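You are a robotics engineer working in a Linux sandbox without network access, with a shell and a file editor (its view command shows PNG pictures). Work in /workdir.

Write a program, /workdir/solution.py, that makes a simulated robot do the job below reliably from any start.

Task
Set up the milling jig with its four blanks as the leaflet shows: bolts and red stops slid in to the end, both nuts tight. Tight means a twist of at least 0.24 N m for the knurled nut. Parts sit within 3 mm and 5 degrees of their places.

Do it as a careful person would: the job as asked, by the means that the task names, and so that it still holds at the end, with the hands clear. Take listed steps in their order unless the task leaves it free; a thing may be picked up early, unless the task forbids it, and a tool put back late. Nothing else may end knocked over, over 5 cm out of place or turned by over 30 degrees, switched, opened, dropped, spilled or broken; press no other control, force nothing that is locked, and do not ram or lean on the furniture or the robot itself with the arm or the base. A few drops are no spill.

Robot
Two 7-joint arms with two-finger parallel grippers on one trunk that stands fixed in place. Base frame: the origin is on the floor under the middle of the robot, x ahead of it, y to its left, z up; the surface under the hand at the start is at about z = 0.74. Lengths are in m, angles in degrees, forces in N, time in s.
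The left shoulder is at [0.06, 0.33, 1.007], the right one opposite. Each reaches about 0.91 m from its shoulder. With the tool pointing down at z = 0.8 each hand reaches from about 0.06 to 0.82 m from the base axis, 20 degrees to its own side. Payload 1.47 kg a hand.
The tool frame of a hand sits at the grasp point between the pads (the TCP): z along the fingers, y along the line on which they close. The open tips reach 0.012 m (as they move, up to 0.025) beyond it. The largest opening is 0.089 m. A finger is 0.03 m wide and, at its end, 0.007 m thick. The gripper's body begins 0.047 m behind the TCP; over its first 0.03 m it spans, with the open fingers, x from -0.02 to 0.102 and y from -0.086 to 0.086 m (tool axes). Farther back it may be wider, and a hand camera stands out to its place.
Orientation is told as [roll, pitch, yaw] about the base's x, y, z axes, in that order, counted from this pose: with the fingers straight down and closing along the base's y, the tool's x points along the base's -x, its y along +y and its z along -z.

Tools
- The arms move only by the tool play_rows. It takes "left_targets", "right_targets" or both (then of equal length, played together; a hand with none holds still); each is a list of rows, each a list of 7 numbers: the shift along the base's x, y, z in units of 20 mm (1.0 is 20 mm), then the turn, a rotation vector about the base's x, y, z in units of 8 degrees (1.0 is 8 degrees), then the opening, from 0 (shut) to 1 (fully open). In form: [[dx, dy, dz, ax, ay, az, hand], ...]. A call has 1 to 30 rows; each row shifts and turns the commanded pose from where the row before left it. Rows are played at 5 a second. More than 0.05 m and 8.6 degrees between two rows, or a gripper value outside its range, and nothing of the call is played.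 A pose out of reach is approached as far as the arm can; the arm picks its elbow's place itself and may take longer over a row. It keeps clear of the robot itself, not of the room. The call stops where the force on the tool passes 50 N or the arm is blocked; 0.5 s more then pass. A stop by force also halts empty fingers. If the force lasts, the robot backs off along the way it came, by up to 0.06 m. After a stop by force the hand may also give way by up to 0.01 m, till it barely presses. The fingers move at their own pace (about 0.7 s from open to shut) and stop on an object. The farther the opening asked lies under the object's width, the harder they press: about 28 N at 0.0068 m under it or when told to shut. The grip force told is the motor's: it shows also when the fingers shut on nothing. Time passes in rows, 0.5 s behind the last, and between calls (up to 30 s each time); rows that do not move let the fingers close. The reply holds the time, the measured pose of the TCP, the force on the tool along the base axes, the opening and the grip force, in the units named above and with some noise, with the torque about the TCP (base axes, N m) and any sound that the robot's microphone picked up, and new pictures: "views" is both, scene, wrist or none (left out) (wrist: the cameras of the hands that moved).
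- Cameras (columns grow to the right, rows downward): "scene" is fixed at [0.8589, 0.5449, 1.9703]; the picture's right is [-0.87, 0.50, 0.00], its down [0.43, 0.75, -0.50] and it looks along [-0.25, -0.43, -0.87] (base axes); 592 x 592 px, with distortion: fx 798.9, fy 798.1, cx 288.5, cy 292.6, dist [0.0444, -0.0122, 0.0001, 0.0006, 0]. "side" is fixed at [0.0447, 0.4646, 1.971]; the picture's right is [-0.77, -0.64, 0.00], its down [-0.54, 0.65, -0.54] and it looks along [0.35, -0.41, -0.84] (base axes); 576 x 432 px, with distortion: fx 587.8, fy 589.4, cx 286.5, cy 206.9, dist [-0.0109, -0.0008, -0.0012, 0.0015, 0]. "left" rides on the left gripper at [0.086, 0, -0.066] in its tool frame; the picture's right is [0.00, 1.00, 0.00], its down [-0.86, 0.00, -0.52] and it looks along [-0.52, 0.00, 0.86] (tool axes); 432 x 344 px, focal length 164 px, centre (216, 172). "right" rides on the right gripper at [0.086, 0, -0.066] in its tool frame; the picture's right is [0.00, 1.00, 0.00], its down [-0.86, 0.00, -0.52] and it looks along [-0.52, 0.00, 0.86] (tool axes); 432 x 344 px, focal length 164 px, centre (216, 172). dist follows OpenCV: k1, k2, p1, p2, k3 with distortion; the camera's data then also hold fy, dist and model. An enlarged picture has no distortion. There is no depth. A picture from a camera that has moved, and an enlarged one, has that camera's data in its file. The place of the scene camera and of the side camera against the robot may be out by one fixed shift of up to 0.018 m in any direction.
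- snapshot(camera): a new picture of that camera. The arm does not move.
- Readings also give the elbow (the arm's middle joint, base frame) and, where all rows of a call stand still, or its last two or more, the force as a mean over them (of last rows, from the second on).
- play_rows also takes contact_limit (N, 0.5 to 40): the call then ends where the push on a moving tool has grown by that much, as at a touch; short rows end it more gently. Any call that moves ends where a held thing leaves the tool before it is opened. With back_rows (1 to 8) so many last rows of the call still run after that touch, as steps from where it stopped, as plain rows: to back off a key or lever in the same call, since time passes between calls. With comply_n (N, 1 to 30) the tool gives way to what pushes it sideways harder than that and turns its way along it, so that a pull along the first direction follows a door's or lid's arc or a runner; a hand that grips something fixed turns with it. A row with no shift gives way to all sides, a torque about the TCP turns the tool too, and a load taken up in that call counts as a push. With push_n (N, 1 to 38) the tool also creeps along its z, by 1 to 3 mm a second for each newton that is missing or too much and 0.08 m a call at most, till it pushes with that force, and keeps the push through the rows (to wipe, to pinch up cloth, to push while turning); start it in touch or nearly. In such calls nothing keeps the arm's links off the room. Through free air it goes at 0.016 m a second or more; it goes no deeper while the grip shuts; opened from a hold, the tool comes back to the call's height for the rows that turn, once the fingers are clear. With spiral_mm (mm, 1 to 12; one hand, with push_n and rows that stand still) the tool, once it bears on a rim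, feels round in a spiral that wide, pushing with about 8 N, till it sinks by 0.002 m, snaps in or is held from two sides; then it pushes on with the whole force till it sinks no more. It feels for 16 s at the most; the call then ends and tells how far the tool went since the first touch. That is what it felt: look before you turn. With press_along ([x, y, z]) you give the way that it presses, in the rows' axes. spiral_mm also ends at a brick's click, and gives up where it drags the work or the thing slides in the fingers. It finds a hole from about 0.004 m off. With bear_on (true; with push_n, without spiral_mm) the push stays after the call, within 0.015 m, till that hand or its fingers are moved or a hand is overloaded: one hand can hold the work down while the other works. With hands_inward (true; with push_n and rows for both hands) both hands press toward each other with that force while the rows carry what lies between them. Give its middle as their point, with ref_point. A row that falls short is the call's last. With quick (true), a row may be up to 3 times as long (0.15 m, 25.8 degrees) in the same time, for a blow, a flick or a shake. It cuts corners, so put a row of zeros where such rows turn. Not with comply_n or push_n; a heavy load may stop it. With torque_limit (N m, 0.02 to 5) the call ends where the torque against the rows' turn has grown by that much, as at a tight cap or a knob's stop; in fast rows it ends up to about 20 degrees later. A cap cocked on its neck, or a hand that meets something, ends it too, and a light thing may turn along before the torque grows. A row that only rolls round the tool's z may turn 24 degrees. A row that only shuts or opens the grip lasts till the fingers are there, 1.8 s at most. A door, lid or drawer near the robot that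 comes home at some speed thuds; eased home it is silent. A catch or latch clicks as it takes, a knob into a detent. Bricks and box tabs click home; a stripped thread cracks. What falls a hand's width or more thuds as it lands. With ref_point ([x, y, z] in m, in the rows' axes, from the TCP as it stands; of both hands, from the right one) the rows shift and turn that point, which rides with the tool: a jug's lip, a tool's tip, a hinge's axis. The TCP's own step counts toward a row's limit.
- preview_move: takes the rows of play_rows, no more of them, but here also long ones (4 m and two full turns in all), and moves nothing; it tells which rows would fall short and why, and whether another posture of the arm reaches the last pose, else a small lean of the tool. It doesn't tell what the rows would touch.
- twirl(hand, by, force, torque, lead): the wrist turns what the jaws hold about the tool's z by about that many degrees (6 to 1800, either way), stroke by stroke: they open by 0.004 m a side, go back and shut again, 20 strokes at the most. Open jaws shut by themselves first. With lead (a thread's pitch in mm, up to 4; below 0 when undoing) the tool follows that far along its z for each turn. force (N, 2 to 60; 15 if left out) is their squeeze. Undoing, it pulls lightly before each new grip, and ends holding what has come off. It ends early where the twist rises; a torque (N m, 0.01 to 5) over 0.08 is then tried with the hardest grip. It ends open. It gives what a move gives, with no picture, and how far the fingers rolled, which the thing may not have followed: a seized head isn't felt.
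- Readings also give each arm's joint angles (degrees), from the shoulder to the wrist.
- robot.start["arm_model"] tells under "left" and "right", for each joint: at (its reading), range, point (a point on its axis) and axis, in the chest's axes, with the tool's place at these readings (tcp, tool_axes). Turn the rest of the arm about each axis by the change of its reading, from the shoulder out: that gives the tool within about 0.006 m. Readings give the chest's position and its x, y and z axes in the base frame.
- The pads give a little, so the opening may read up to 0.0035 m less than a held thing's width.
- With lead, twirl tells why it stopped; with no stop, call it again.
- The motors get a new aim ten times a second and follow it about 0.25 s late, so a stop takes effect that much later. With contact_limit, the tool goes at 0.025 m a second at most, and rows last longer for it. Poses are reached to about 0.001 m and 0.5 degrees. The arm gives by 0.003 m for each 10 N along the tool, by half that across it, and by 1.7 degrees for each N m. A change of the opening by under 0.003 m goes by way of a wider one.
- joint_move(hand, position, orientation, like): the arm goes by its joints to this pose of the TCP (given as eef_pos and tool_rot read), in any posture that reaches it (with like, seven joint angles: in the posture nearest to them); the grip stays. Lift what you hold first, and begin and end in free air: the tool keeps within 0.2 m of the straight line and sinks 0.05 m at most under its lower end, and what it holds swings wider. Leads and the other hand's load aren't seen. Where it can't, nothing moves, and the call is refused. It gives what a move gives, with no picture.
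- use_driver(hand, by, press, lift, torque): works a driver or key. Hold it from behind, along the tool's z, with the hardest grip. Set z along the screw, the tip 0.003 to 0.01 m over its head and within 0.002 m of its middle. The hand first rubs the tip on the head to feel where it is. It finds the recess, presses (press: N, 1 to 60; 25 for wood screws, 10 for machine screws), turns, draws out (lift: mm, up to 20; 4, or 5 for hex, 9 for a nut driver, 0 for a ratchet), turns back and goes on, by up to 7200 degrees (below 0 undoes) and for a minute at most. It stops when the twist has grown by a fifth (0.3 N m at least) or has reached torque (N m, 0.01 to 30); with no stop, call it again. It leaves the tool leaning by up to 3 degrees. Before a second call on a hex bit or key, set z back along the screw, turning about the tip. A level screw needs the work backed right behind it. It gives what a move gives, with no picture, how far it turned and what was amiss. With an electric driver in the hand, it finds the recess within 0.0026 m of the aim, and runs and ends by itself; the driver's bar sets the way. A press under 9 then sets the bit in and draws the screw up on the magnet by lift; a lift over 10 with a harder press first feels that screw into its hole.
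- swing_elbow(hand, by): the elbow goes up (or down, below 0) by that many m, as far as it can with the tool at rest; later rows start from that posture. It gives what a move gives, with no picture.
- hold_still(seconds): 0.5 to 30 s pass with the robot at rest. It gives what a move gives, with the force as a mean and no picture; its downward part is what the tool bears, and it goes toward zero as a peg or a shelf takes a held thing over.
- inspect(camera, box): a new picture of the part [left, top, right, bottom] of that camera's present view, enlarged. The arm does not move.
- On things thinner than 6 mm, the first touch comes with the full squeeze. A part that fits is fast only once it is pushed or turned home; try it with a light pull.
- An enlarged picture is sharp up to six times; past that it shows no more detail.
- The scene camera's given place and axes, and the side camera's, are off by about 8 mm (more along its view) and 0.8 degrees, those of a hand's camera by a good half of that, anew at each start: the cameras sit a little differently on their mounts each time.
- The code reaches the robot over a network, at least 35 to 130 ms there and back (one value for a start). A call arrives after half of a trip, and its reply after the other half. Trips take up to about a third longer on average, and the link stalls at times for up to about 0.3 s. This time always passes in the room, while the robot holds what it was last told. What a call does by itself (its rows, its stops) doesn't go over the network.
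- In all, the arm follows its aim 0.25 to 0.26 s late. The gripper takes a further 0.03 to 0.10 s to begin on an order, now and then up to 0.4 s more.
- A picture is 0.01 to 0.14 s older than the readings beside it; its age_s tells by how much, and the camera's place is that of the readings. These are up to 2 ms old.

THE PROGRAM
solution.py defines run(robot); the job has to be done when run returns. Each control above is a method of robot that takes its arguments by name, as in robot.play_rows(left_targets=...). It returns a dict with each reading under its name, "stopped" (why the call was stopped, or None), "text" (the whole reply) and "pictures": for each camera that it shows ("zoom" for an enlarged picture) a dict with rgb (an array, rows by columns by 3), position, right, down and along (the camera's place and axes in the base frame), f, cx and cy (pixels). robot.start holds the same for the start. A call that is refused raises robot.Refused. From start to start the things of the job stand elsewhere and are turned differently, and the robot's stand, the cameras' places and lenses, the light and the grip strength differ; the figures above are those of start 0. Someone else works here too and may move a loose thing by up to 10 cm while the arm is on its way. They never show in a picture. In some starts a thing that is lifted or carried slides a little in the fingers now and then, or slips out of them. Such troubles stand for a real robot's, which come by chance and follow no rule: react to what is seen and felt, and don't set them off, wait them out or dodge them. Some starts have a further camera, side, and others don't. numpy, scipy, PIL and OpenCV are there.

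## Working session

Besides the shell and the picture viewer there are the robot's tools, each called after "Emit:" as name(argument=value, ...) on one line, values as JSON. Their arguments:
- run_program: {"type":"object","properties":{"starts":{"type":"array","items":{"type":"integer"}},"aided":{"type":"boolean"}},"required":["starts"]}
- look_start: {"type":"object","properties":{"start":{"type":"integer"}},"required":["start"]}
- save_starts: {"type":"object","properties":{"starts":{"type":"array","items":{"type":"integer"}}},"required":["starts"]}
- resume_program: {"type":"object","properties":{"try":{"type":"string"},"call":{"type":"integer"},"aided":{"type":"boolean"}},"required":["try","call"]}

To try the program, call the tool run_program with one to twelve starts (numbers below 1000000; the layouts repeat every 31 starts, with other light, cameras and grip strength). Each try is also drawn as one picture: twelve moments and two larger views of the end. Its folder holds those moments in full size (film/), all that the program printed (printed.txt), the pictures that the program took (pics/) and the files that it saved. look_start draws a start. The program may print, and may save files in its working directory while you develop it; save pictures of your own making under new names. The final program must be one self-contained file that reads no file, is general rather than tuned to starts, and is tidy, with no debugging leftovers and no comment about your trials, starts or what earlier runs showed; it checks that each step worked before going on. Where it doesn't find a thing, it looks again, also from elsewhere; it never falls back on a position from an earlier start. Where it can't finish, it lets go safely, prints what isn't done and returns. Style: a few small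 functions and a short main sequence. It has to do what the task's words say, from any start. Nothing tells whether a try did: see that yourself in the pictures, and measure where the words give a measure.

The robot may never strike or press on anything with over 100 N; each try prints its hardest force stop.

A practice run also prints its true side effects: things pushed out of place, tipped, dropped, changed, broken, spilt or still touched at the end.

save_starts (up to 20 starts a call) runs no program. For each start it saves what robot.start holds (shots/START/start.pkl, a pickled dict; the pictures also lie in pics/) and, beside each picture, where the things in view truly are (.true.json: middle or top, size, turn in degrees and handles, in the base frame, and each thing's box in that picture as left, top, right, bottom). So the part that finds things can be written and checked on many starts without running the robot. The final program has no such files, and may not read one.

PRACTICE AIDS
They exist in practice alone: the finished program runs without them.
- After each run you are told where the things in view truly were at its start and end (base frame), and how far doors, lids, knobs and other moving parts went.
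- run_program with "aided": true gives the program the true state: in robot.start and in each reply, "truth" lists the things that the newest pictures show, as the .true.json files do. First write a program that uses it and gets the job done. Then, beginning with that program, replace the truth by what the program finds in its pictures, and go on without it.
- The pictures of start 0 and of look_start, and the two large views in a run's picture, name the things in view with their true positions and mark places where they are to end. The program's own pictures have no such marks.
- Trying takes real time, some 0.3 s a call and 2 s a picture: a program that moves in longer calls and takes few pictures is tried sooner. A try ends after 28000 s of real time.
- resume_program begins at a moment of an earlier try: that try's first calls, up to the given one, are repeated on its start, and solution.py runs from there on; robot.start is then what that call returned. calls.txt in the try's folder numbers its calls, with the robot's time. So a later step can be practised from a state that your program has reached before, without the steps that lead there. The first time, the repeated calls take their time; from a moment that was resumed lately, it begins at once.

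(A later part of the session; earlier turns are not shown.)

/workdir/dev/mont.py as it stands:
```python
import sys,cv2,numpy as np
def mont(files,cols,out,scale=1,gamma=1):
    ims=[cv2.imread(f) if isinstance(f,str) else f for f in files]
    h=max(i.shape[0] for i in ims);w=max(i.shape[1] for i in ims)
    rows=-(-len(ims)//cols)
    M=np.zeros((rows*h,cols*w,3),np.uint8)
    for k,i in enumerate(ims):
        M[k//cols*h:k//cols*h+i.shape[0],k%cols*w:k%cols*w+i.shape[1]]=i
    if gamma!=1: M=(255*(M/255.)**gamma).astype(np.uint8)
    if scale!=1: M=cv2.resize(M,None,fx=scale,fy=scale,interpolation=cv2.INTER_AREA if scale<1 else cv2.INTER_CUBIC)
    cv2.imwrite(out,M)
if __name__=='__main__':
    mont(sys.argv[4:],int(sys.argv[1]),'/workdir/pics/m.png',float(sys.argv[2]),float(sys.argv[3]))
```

View /workdir/pics/m.png

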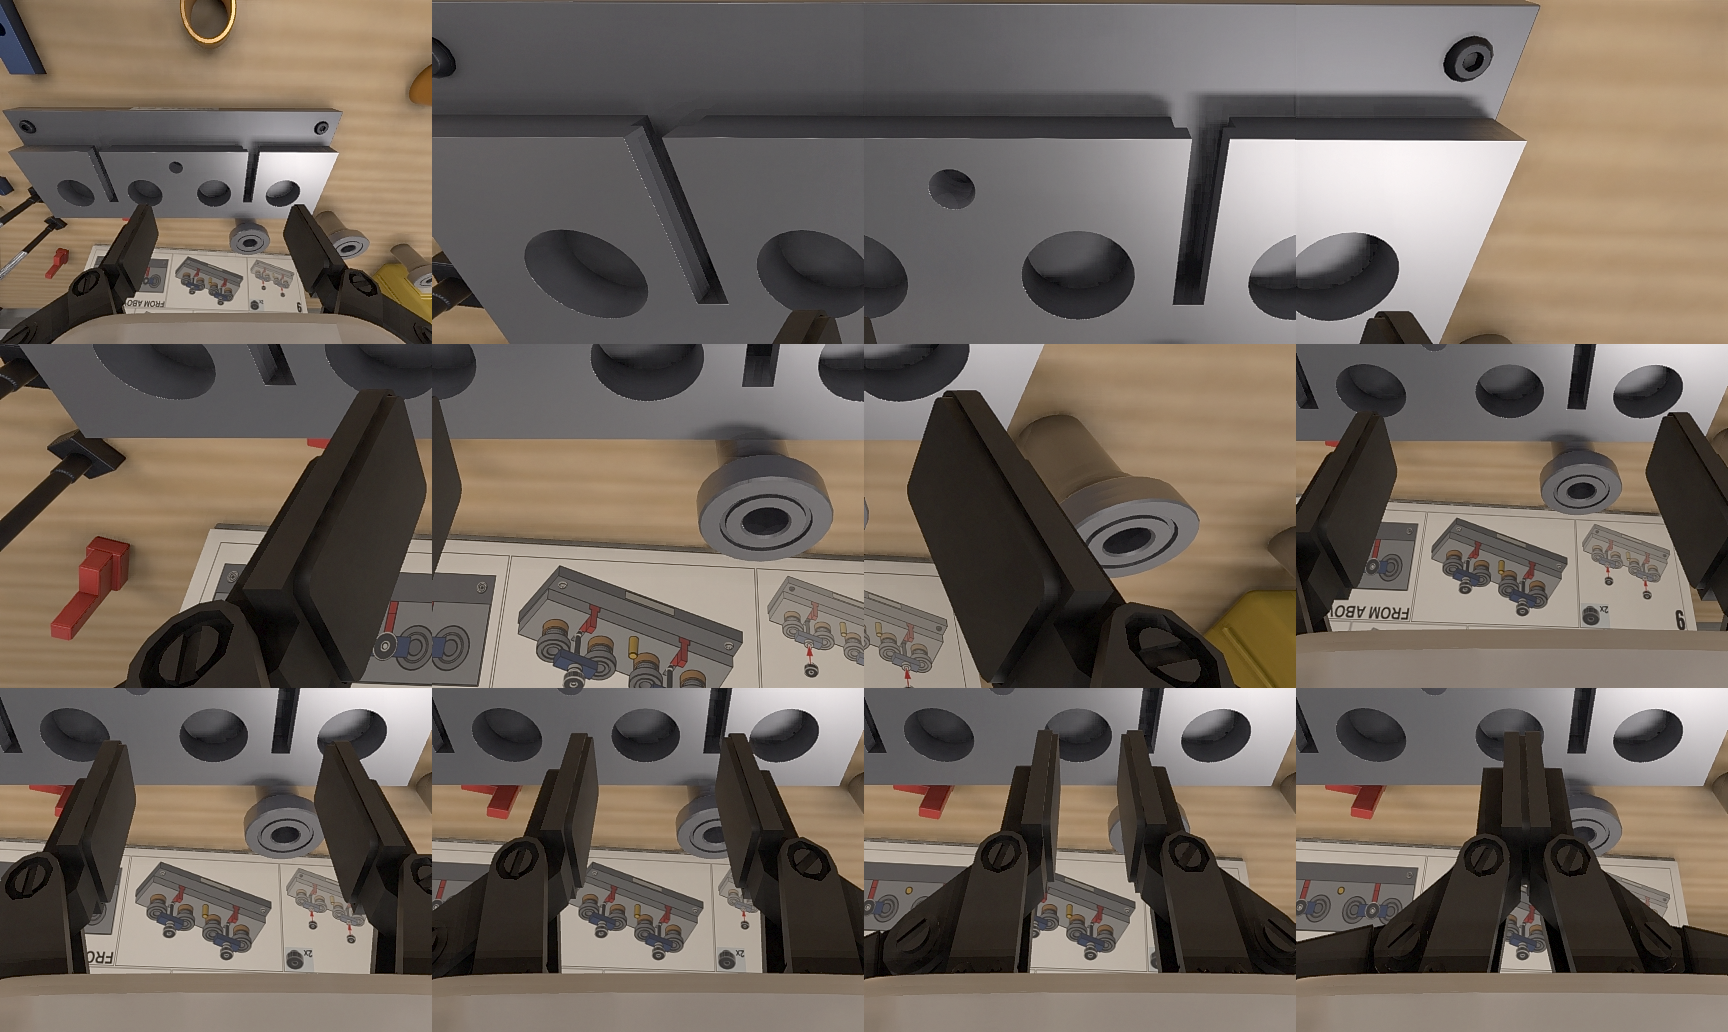

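View /workdir/pics/m2.png

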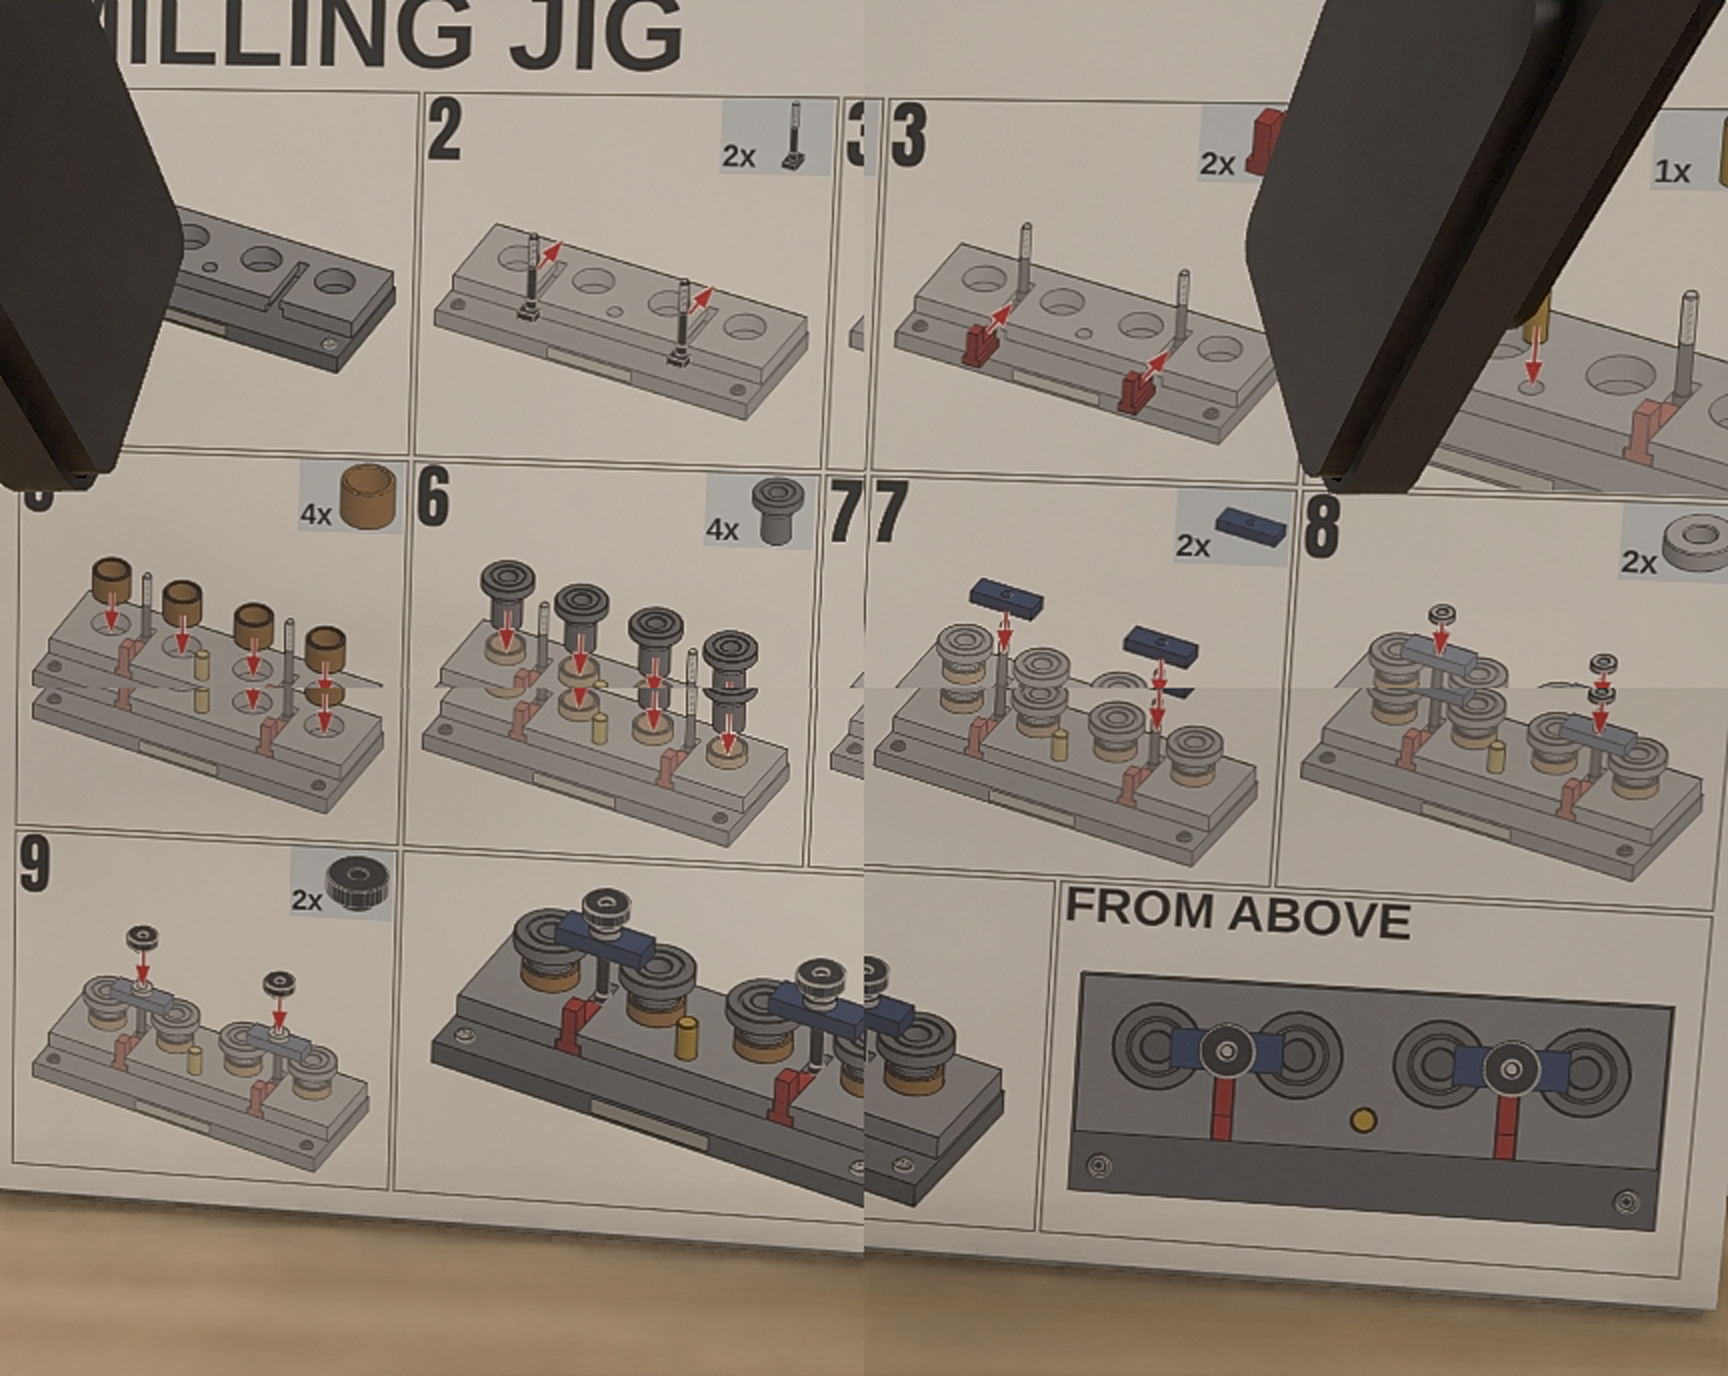

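```bash
cd /workdir; python3 -c "
import json,glob,pickle,numpy as np
np.set_printoptions(precision=4,suppress=True,linewidth=200)
for i in range(12):
    d=pickle.load(open(f'shots/{i}/start.pkl','rb'))
    T={}
    for f in glob.glob(f'shots/{i}/pics/*.true.json'):
        for t in json.load(open(f))['things']:
            T[(t['name'],tuple(t['centre']))]=t
    print(i,[ (np.array(d['pictures'][h]['position'])-d[h+'_eef_pos']) for h in ('left','right')], d['pictures']['left']['along'])
    far=[]
    for t in T.values():
        c=np.array(t['centre'][:2]); r=min(np.hypot(*(c-[.06,s*.33])) for s in(1,-1))
        if r>0.69: far.append((t['name'],c.tolist(),round(float(r),3)))
    print('    ',far)
"
```

```text
0 [array([-0.0879,  0.0001,  0.067 ]), array([-0.0859, -0.0008,  0.0669])] [ 0.5169  0.0005 -0.856 ]
     []
1 [array([-0.0886,  0.0005,  0.0665]), array([-0.0853, -0.0011,  0.0667])] [ 0.5172  0.0003 -0.8559]
     [('flanged blank', [0.72, 0.577], 0.705), ('flanged blank', [0.765, 0.481], 0.721), ('slot stop', [0.788, -0.228], 0.735)]
2 [array([-0.0849, -0.001 ,  0.067 ]), array([-0.0869,  0.0008,  0.0666])] [ 0.5161 -0.0006 -0.8565]
     [('thick washer', [0.695, -0.039], 0.699)]
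3 [array([-0.0853, -0.0013,  0.0671]), array([-0.0869,  0.001 ,  0.0671])] [ 0.5173  0.0024 -0.8558]
     [('flanged blank', [0.793, 0.136], 0.758), ('bridge clamp', [0.714, -0.573], 0.698)]
4 [array([-0.0855,  0.0013,  0.0667]), array([-0.0884, -0.0009,  0.0665])] [ 0.5157  0.0005 -0.8567]
     [('flanged blank', [0.709, 0.028], 0.716), ('flanged blank', [0.757, 0.369], 0.698), ('flanged blank', [0.769, 0.206], 0.72), ('slot bolt', [0.757, -0.278], 0.699), ('slot stop', [0.767, -0.143], 0.731)]
5 [array([-0.0852, -0.0006,  0.0669]), array([-0.0869,  0.001 ,  0.0669])] [ 0.5178  0.001  -0.8555]
     [('flanged blank', [0.748, 0.191], 0.702)]
6 [array([-0.0874,  0.0018,  0.067 ]), array([-0.0859, -0.0012,  0.0671])] [ 0.5181  0.0011 -0.8553]
     [('bridge clamp', [0.756, -0.285], 0.697)]
7 [array([-0.0877,  0.0004,  0.0672]), array([-0.0855, -0.0011,  0.0671])] [ 0.5162 -0.0004 -0.8565]
     [('flanged blank', [0.75, 0.435], 0.698), ('bronze liner', [0.871, 0.312], 0.811), ('bronze liner', [0.8, 0.283], 0.741), ('slot bolt', [0.739, -0.129], 0.708), ('slot stop', [0.736, -0.078], 0.721), ('thick washer', [0.732, 0.014], 0.743), ('bridge clamp', [0.828, -0.262], 0.771)]
8 [array([-0.0853,  0.0003,  0.0668]), array([-0.0874,  0.    ,  0.0669])] [ 0.5189  0.0001 -0.8549]
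     [('flanged blank', [0.803, 0.386], 0.745)]
9 [array([-0.088 , -0.0002,  0.067 ]), array([-0.0851,  0.    ,  0.0669])] [ 0.5175  0.0013 -0.8557]
     [('bronze liner', [0.838, 0.352], 0.778), ('slot stop', [0.725, 0.067], 0.715), ('bridge clamp', [0.803, -0.227], 0.75)]
10 [array([-0.0856, -0.0007,  0.0668]), array([-0.0867,  0.0011,  0.0668])] [ 0.517   0.0011 -0.856 ]
     [('bronze liner', [0.697, 0.033], 0.703)]
11 [array([-0.0885, -0.0012,  0.0654]), array([-0.0862,  0.0008,  0.0669])] [ 0.5178 -0.0002 -0.8555]
     []
```

```bash
cd /workdir; cat > dev/geo.py <<'EOF'
import numpy as np, pickle, cv2
np.set_printoptions(precision=4,suppress=True,linewidth=200)
def ray(p,u,v): return p['along']+p['right']*(u-p['cx'])/p['f']+p['down']*(v-p['cy'])/p['f']
def onz(p,u,v,z):
    d=ray(p,u,v); return p['position']+d*(z-p['position'][2])/d[2]
def proj(p,P):
    d=np.asarray(P)-p['position']; w=d@p['along']
    return np.stack([p['cx']+p['f']*(d@p['right'])/w,p['cy']+p['f']*(d@p['down'])/w],-1)
def tri(obs):
    A=np.zeros((3,3));b=np.zeros(3)
    for p,u,v in obs:
        d=ray(p,u,v);d/=np.linalg.norm(d);M=np.eye(3)-np.outer(d,d);A+=M;b+=M@p['position']
    return np.linalg.solve(A,b)
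EOF
python3 -c "
import sys;sys.path.insert(0,'dev');from geo import *
S=pickle.load(open('runs/004_start1/shots.pkl','rb'))
print(tri([(S['a1'],584-432,91),(S['j3'],952-864,189)]))
for n,u,v in [('pin',152,91),('b2',100,139),('b3',213,139),('b4',326,139),('c',410,65),('c',374,188)]: print(n,onz(S['a1'],u,v,0.775))
p=S['j0']
import json
p=json.load(open('shots/1/pics/000_right.json'));p={k:np.array(v) for k,v in p.items()}
print(onz(p,965*0+ (965-709)*432/502,(757-600)*432/502,0.76),onz(p,(853-709)*432/502,(790-600)*432/502,0.75),onz(p,(871-709)*432/502,(832-600)*432/502,0.75))
"
```

```text
[0.4741 0.0946 0.9511]
pin [0.5498 0.052  0.775 ]
b2 [0.5896 0.0058 0.775 ]
b3 [0.5894 0.0977 0.775 ]
b4 [0.5893 0.1895 0.775 ]
c [0.5305 0.2397 0.775 ]
c [0.6372 0.2406 0.775 ]
[ 0.465  -0.1841  0.76  ] [ 0.5494 -0.449   0.75  ] [ 0.6794 -0.4376  0.75  ]
```

```bash
cd /workdir; cat > dev/base.py <<'EOF'
import numpy as np, cv2, pickle, time
from scipy.spatial.transform import Rotation as Rot
R0=np.diag([-1.,1,-1])
def rot(rpy): return Rot.from_euler('xyz',rpy,degrees=True).as_matrix()@R0
def proj(p,P):
    d=np.asarray(P)-p['position']; w=d@p['along']
    return np.stack([p['cx']+p['f']*(d@p['right'])/w,p['cy']+p['f']*(d@p['down'])/w],-1)
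class Bot:
    def __init__(s,robot):
        s.r=robot; s.last=robot.start; s.shots={}
        s.op={h:min(1,robot.start[h+'_opening']/0.089) for h in('left','right')}
        s.p={h:np.array(robot.start[h+'_eef_pos']) for h in s.op}
        s.a={h:np.array(robot.start[h+'_tool_rot'],float) for h in s.op}
    def show(s,h,tag=''):
        r=s.last
        print(tag,h,r['clock'],s.p[h].round(4),r[h+'_eef_pos'],r[h+'_tool_rot'],r[h+'_ft_force'],r[h+'_moment'],r[h+'_opening'],r[h+'_grip_force'],r[h+'_joint angles'],r['stopped'])
    def rows(s,h,rows,**k):
        s.last=s.r.play_rows(**{h+'_targets':rows},**k); return s.last
    def go(s,h,p=None,rpy=None,op=None,step=0.04,hold=2,**k):
        p0,a0=s.p[h],s.a[h]
        p=p0 if p is None else np.array(p,float); a=a0 if rpy is None else np.array(rpy,float)
        if op is not None: s.op[h]=op
        n=int(max(1,np.ceil(np.linalg.norm(p-p0)/step),np.ceil(np.linalg.norm(a-a0)/8)))
        rows=[]
        for i in range(n):
            w=Rot.from_matrix(rot(a0+(a-a0)*(i+1)/n)@rot(a0+(a-a0)*i/n).T).as_rotvec(degrees=True)
            rows.append([*map(float,(p-p0)/n/.02),*map(float,w/8),s.op[h]])
        rows+=[[0]*6+[s.op[h]]]*hold
        s.p[h],s.a[h]=p,a
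        for i in range(0,len(rows),30):
            s.rows(h,rows[i:i+30],**k)
            if s.last['stopped']:
                s.p[h]=np.array(s.last[h+'_eef_pos']); break
        return s.last
    def pic(s,name,cam,box=None):
        r=s.r.snapshot(camera=cam) if box is None else s.r.inspect(camera=cam,box=[int(b) for b in box])
        p=list(r['pictures'].values())[0]
        s.shots[name]=dict(p,cam=cam,read={k:v for k,v in s.last.items() if k not in('pictures','text','arm_model')})
        cv2.imwrite(name+'.png',p['rgb'][:,:,::-1]); return p
    def cam(s,h):
        R=rot(s.last[h+'_tool_rot'])
        return dict(position=np.array(s.last[h+'_eef_pos'])+R@[.0865,0,-.0668],right=R@[0,1,0],down=R@[-.856,0,-.517],along=R@[-.517,0,.856],f=163.5,cx=216,cy=172)
    def zoom(s,name,h,P,half):
        c=s.cam(h); u,v=proj(c,P); r=half*c['f']/((np.array(P)-c['position'])@c['along'])
        hw=max(36,r*432/344);hh=hw*344/432
        u=np.clip(u,hw,432-hw);v=np.clip(v,hh,344-hh)
        return s.pic(name,h,[u-hw,v-hh,u+hw,v+hh])
    def aim(s,h,P,yaw,pitch,dist,**k):
        R=rot([0,pitch,yaw]); c=np.array(P)-dist*(R@[-.517,0,.856])
        return s.go(h,c-R@[.0865,0,-.0668],[0,pitch,yaw],**k)
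    def save(s): pickle.dump(s.shots,open('shots.pkl','wb'))
EOF
cat dev/base.py - > solution.py <<'EOF'
def run(robot):
    b=Bot(robot); t=time.time(); h='right'
    b.go('left',[0.35,0.45,1.05])
    J=np.array([0.58,0.052,0.775])
    for i,(yaw,pitch) in enumerate([(0,0),(0,-25),(0,25),(-90,10),(-180,20),(-270,10)]):
        for j,dy in enumerate((0.09,-0.09)):
            b.aim(h,J+[0,dy,0],yaw,pitch,0.2 if pitch>=0 else 0.25); b.show(h,'jig%d%d'%(i,j))
            b.zoom('jig%d%d'%(i,j),h,J+[0,dy,0],0.09)
            if i<2: b.zoom('slot%d%d'%(i,j),h,J+[-.04,dy,-0.01],0.03)
    parts=dict(liner=(0.412,0.091,.757,.035),clamp=(0.421,-0.099,.747,.04),pin=(0.465,-0.184,.76,.03),bolt=(0.621,-0.182,.79,.055),washer=(0.545,-0.306,.744,.02),nut=(0.549,-0.449,.75,.03),stop=(0.663,-0.034,.76,.035),blank=(0.662,0.146,.771,.045))
    b.go(h,[.5,0,1.0])
    for k,(yaw,pitch,dist) in enumerate([(-90,10,.2),(0,10,.2),(0,-25,.27)]):
        for n,(x,y,z,r) in list(parts.items())[::(1,-1)[k%2]]:
            b.aim(h,[x,y,z],yaw,pitch,dist+(0.0 if z>.78 else 0.03)); b.show(h,n)
            b.zoom('%s%d'%(n,k),h,[x,y,z],r)
    print('t',time.time()-t)
    b.save()
EOF
```

```text
(no output)
```

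Emit:
run_program(starts=[1])

```text
start 1: the program ran to its end; ended at 86 s after 78 calls; force stops 0; side effects: none; picture: runs/005_start1/film.png
truly, at the start (base frame, m): bronze liner middle [0.293, 0.4, 0.757], turned 17.0 degrees; flanged blank middle [0.662, 0.146, 0.771], turned -23.0 degrees; bronze liner middle [0.432, 0.446, 0.757], turned -71.0 degrees; flanged blank middle [0.72, 0.577, 0.771], turned 94.0 degrees; bronze liner middle [0.412, 0.091, 0.757], turned 123.0 degrees; flanged blank middle [0.765, 0.481, 0.771], turned -164.0 degrees; bronze liner middle [0.463, 0.337, 0.757], turned 46.0 degrees; flanged blank middle [0.675, 0.292, 0.771], turned -59.0 degrees; slot bolt middle [0.685, -0.188, 0.79], turned -66.0 degrees; slot stop middle [0.663, -0.034, 0.76], turned 164.0 degrees; bridge clamp middle [0.421, -0.099, 0.747], turned -180.0 degrees; thick washer middle [0.654, -0.279, 0.744], turned -142.0 degrees; slot bolt middle [0.621, -0.182, 0.79], turned -99.0 degrees; slot stop middle [0.788, -0.228, 0.76], turned 63.0 degrees; bridge clamp middle [0.6, -0.257, 0.747], turned 85.0 degrees; thick washer middle [0.545, -0.306, 0.744], turned 159.0 degrees
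truly, at the end (base frame, m): bronze liner middle [0.293, 0.4, 0.757], turned 17.0 degrees; flanged blank middle [0.662, 0.146, 0.771], turned -23.0 degrees; bronze liner middle [0.432, 0.446, 0.757], turned -71.0 degrees; flanged blank middle [0.72, 0.577, 0.771], turned 94.0 degrees; bronze liner middle [0.412, 0.091, 0.757], turned 123.0 degrees; flanged blank middle [0.765, 0.481, 0.771], turned -164.0 degrees; bronze liner middle [0.463, 0.337, 0.757], turned 46.0 degrees; flanged blank middle [0.675, 0.292, 0.771], turned -59.0 degrees; slot bolt middle [0.685, -0.188, 0.79], turned -66.0 degrees; slot stop middle [0.663, -0.034, 0.76], turned 164.0 degrees; bridge clamp middle [0.421, -0.099, 0.747], turned -180.0 degrees; thick washer middle [0.654, -0.279, 0.744], turned -142.0 degrees; slot bolt middle [0.621, -0.182, 0.79], turned -99.0 degrees; slot stop middle [0.788, -0.228, 0.76], turned 63.0 degrees; bridge clamp middle [0.6, -0.257, 0.747], turned 85.0 degrees; thick washer middle [0.545, -0.306, 0.744], turned 159.0 degrees
7.7, -83.0, 100.0, -167.6] None
washer right 64.3 [ 0.5357 -0.306   0.8777] [0.5034, -0.4688, 0.8758] [0.1, -3.1, 0.1] [1.3, -0.3, -0.2] [0.01, 0.02, -0.04] 0.0888 0.1 [88.5, -86.7, -74.6, 122.1, -80.5, 98.4, -148.2] None
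bolt right 66.1 [ 0.6225 -0.182   0.8957] [0.5891, -0.3466, 0.8939] [0.1, -3.1, 0.1] [0.2, 0.8, -0.1] [0.01, 0.03, 0.0] 0.0888 0.0 [113.9, -81.1, -77.1, 107.1, -79.6, 97.1, -137.4] None
pin right 68.1 [ 0.4557 -0.184   0.8937] [0.4222, -0.3504, 0.8899] [0.1, -3.1, 0.1] [0.1, -0.2, 0.0] [0.05, -0.03, 0.0] 0.0888 0.1 [88.1, -87.4, -67.9, 141.1, -73.3, 99.5, -128.9] None
clamp right 69.7 [ 0.4117 -0.099   0.8807] [0.3778, -0.2641, 0.8779] [0.1, -3.1, 0.1] [-0.6, -0.4, -0.4] [0.03, 0.0, 0.01] 0.0888 0.0 [95.2, -85.2, -67.5, 149.1, -70.9, 95.8, -113.7] None
liner right 71.8 [0.4027 0.091  0.8907] [0.3683, -0.0687, 0.8879] [0.1, -3.1, 0.1] [0.1, 0.2, -0.2] [0.01, -0.02, 0.06] 0.0888 0.0 [134.5, -71.1, -74.2, 133.8, -68.8, 87.7, -89.6] None
liner right 73.8 [0.2695 0.091  0.9002] [0.2368, -0.0703, 0.8967] [0.3, -38.1, -0.2] [0.5, -0.2, -0.5] [0.0, 0.01, -0.02] 0.0888 0.0 [138.8, -55.3, -53.5, 161.0, -77.1, 90.3, -51.3] None
clamp right 76.0 [ 0.2785 -0.099   0.8902] [0.2412, -0.1912, 0.8924] [-0.3, -38.1, 0.2] [0.7, 0.9, 0.0] [-0.07, 0.02, -0.01] 0.0888 0.2 [136.9, -115.7, -45.8, 181.3, -83.7, 138.3, -66.1] None
pin right 76.8 [ 0.3225 -0.184   0.9032] [0.2432, -0.1934, 0.8938] [-0.5, -37.6, -0.2] [0.4, 0.3, -0.1] [-0.02, -0.02, 0.04] 0.0888 0.2 [136.6, -115.7, -45.3, 180.8, -82.9, 138.5, -66.2] None
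bolt right 78.8 [ 0.5034 -0.182   0.9165] [0.423, -0.194, 0.9064] [-0.9, -37.9, 0.2] [0.0, 0.3, -1.0] [0.01, -0.03, -0.02] 0.0888 0.0 [107.6, -96.7, -67.5, 162.3, -109.1, 101.5, -97.7] None
washer right 80.3 [ 0.4025 -0.306   0.8872] [0.3551, -0.2758, 0.8864] [-1.0, -37.9, 0.2] [0.9, 0.0, 0.1] [-0.01, 0.03, -0.04] 0.0888 0.0 [53.9, -80.9, -57.7, 181.2, -93.2, 62.1, -113.0] None
nut right 81.1 [ 0.4065 -0.449   0.8932] [0.3582, -0.2869, 0.8872] [-0.6, -37.5, 0.0] [0.2, -0.4, 0.3] [-0.01, -0.02, -0.04] 0.0888 0.1 [46.3, -75.5, -55.3, 181.0, -90.0, 53.2, -117.0] None
stop right 84.3 [ 0.5205 -0.034   0.9032] [0.4709, 0.1253, 0.8963] [-0.6, -37.6, 0.1] [0.5, 0.9, -0.2] [0.03, -0.03, -0.01] 0.0888 0.1 [96.5, 28.3, -46.4, 112.4, -24.4, 28.3, -102.6] None
blank right 86.3 [0.5195 0.146  0.9142] [0.4695, 0.3055, 0.9089] [-0.6, -37.6, 0.1] [0.3, 0.5, 0.2] [-0.01, -0.01, -0.01] 0.0888 0.0 [81.8, 56.9, -31.7, 57.2, -10.1, 55.0, -108.2] None
t 99.1021785736084
```

```bash
cd /workdir/runs/005*; python3 /workdir/dev/mont.py 4 1 0.7 jig??.png slot??.png; cp /workdir/pics/m.png /workdir/pics/m1.png;  python3 /workdir/dev/mont.py 4 1 0.6 {liner,clamp,pin,bolt}0.png {liner,clamp,pin,bolt}2.png {washer,nut,stop,blank}1.png {washer,nut,stop,blank}2.png; head -12 printed.txt
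```

```text
jig00 right 6.1 [0.5631 0.142  0.8794] [0.5625, 0.1433, 0.8798] [0.0, 0.0, 0.1] [0.4, -0.3, 0.3] [-0.01, 0.04, 0.0] 0.0888 0.1 [61.0, 57.6, -38.4, 52.3, 32.3, 78.7, -149.2] None
jig01 right 8.3 [ 0.5631 -0.038   0.8794] [0.5628, -0.0369, 0.8785] [0.0, -0.1, 0.0] [-0.1, 1.3, 0.4] [-0.02, -0.01, -0.03] 0.0888 0.1 [69.2, 35.9, -48.8, 95.5, 29.8, 62.4, -168.5] None
jig10 right 10.3 [0.479  0.142  0.8903] [0.4786, 0.1412, 0.8889] [0.0, -25.1, 0.1] [-0.1, -0.1, 0.1] [-0.03, -0.01, -0.02] 0.0888 0.0 [101.7, 41.7, -58.0, 101.7, 21.9, 39.4, -139.1] None
jig11 right 12.4 [ 0.479  -0.038   0.8903] [0.4785, -0.0393, 0.8905] [0.0, -25.0, 0.0] [-0.7, 0.0, -0.6] [0.0, -0.01, 0.01] 0.0888 0.1 [119.9, 21.8, -81.2, 134.7, 12.3, 23.1, -147.7] None
jig20 right 14.4 [0.6088 0.142  0.8768] [0.5759, 0.0944, 0.8801] [-0.3, 12.0, 0.0] [0.6, 0.0, -1.2] [0.04, 0.03, 0.03] 0.0888 0.0 [45.6, 66.6, -33.5, 30.3, 36.1, 98.1, -150.3] None
jig21 right 16.4 [ 0.6088 -0.038   0.8768] [0.5747, -0.0852, 0.8822] [0.0, 11.8, 0.0] [0.5, -0.3, 0.0] [-0.01, 0.0, 0.0] 0.0888 0.0 [55.8, 41.1, -45.4, 83.3, 31.5, 80.0, -174.1] None
jig30 right 19.9 [0.58   0.1405 0.8807] [0.5455, 0.0937, 0.8851] [-0.1, -3.0, -90.1] [-0.7, 0.7, 0.1] [0.03, 0.01, 0.0] 0.0888 0.1 [74.4, 54.6, -56.8, 69.6, 41.5, 78.6, -68.3] None
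jig31 right 21.9 [ 0.58   -0.0395  0.8807] [0.5462, -0.0871, 0.8861] [-0.1, -2.9, -90.1] [-0.3, 1.2, 0.3] [-0.01, -0.01, -0.02] 0.0888 0.1 [83.1, 41.0, -69.0, 102.8, 38.7, 66.7, -88.2] None
jig40 right 25.3 [0.5602 0.142  0.8789] [0.5262, 0.0952, 0.8828] [0.0, 7.2, -180.0] [0.5, -0.8, 0.0] [0.0, 0.0, 0.02] 0.0888 0.2 [91.6, 60.1, -74.9, 85.2, 56.6, 72.5, 14.0] None
jig41 right 27.3 [ 0.5602 -0.038   0.8789] [0.5258, -0.0841, 0.8824] [0.0, 6.8, -179.9] [0.0, 0.7, -0.2] [-0.02, -0.02, -0.01] 0.0888 0.0 [98.4, 51.1, -84.3, 113.7, 55.9, 64.5, -7.8] None
jig50 right 30.7 [0.58   0.1435 0.8807] [0.5446, 0.0956, 0.8859] [0.0, -3.1, 89.9] [-0.3, 0.1, 0.2] [-0.02, 0.02, -0.01] 0.0888 0.0 [82.5, 65.5, -78.4, 74.6, 66.3, 85.6, 101.2] None
jig51 right 32.7 [ 0.58   -0.0365  0.8807] [0.5451, -0.0861, 0.8877] [0.0, -3.1, 89.9] [-0.6, -0.2, -0.1] [0.0, 0.0, 0.03] 0.0888 0.1 [88.3, 60.1, -87.4, 103.4, 64.3, 81.8, 77.4] None
```

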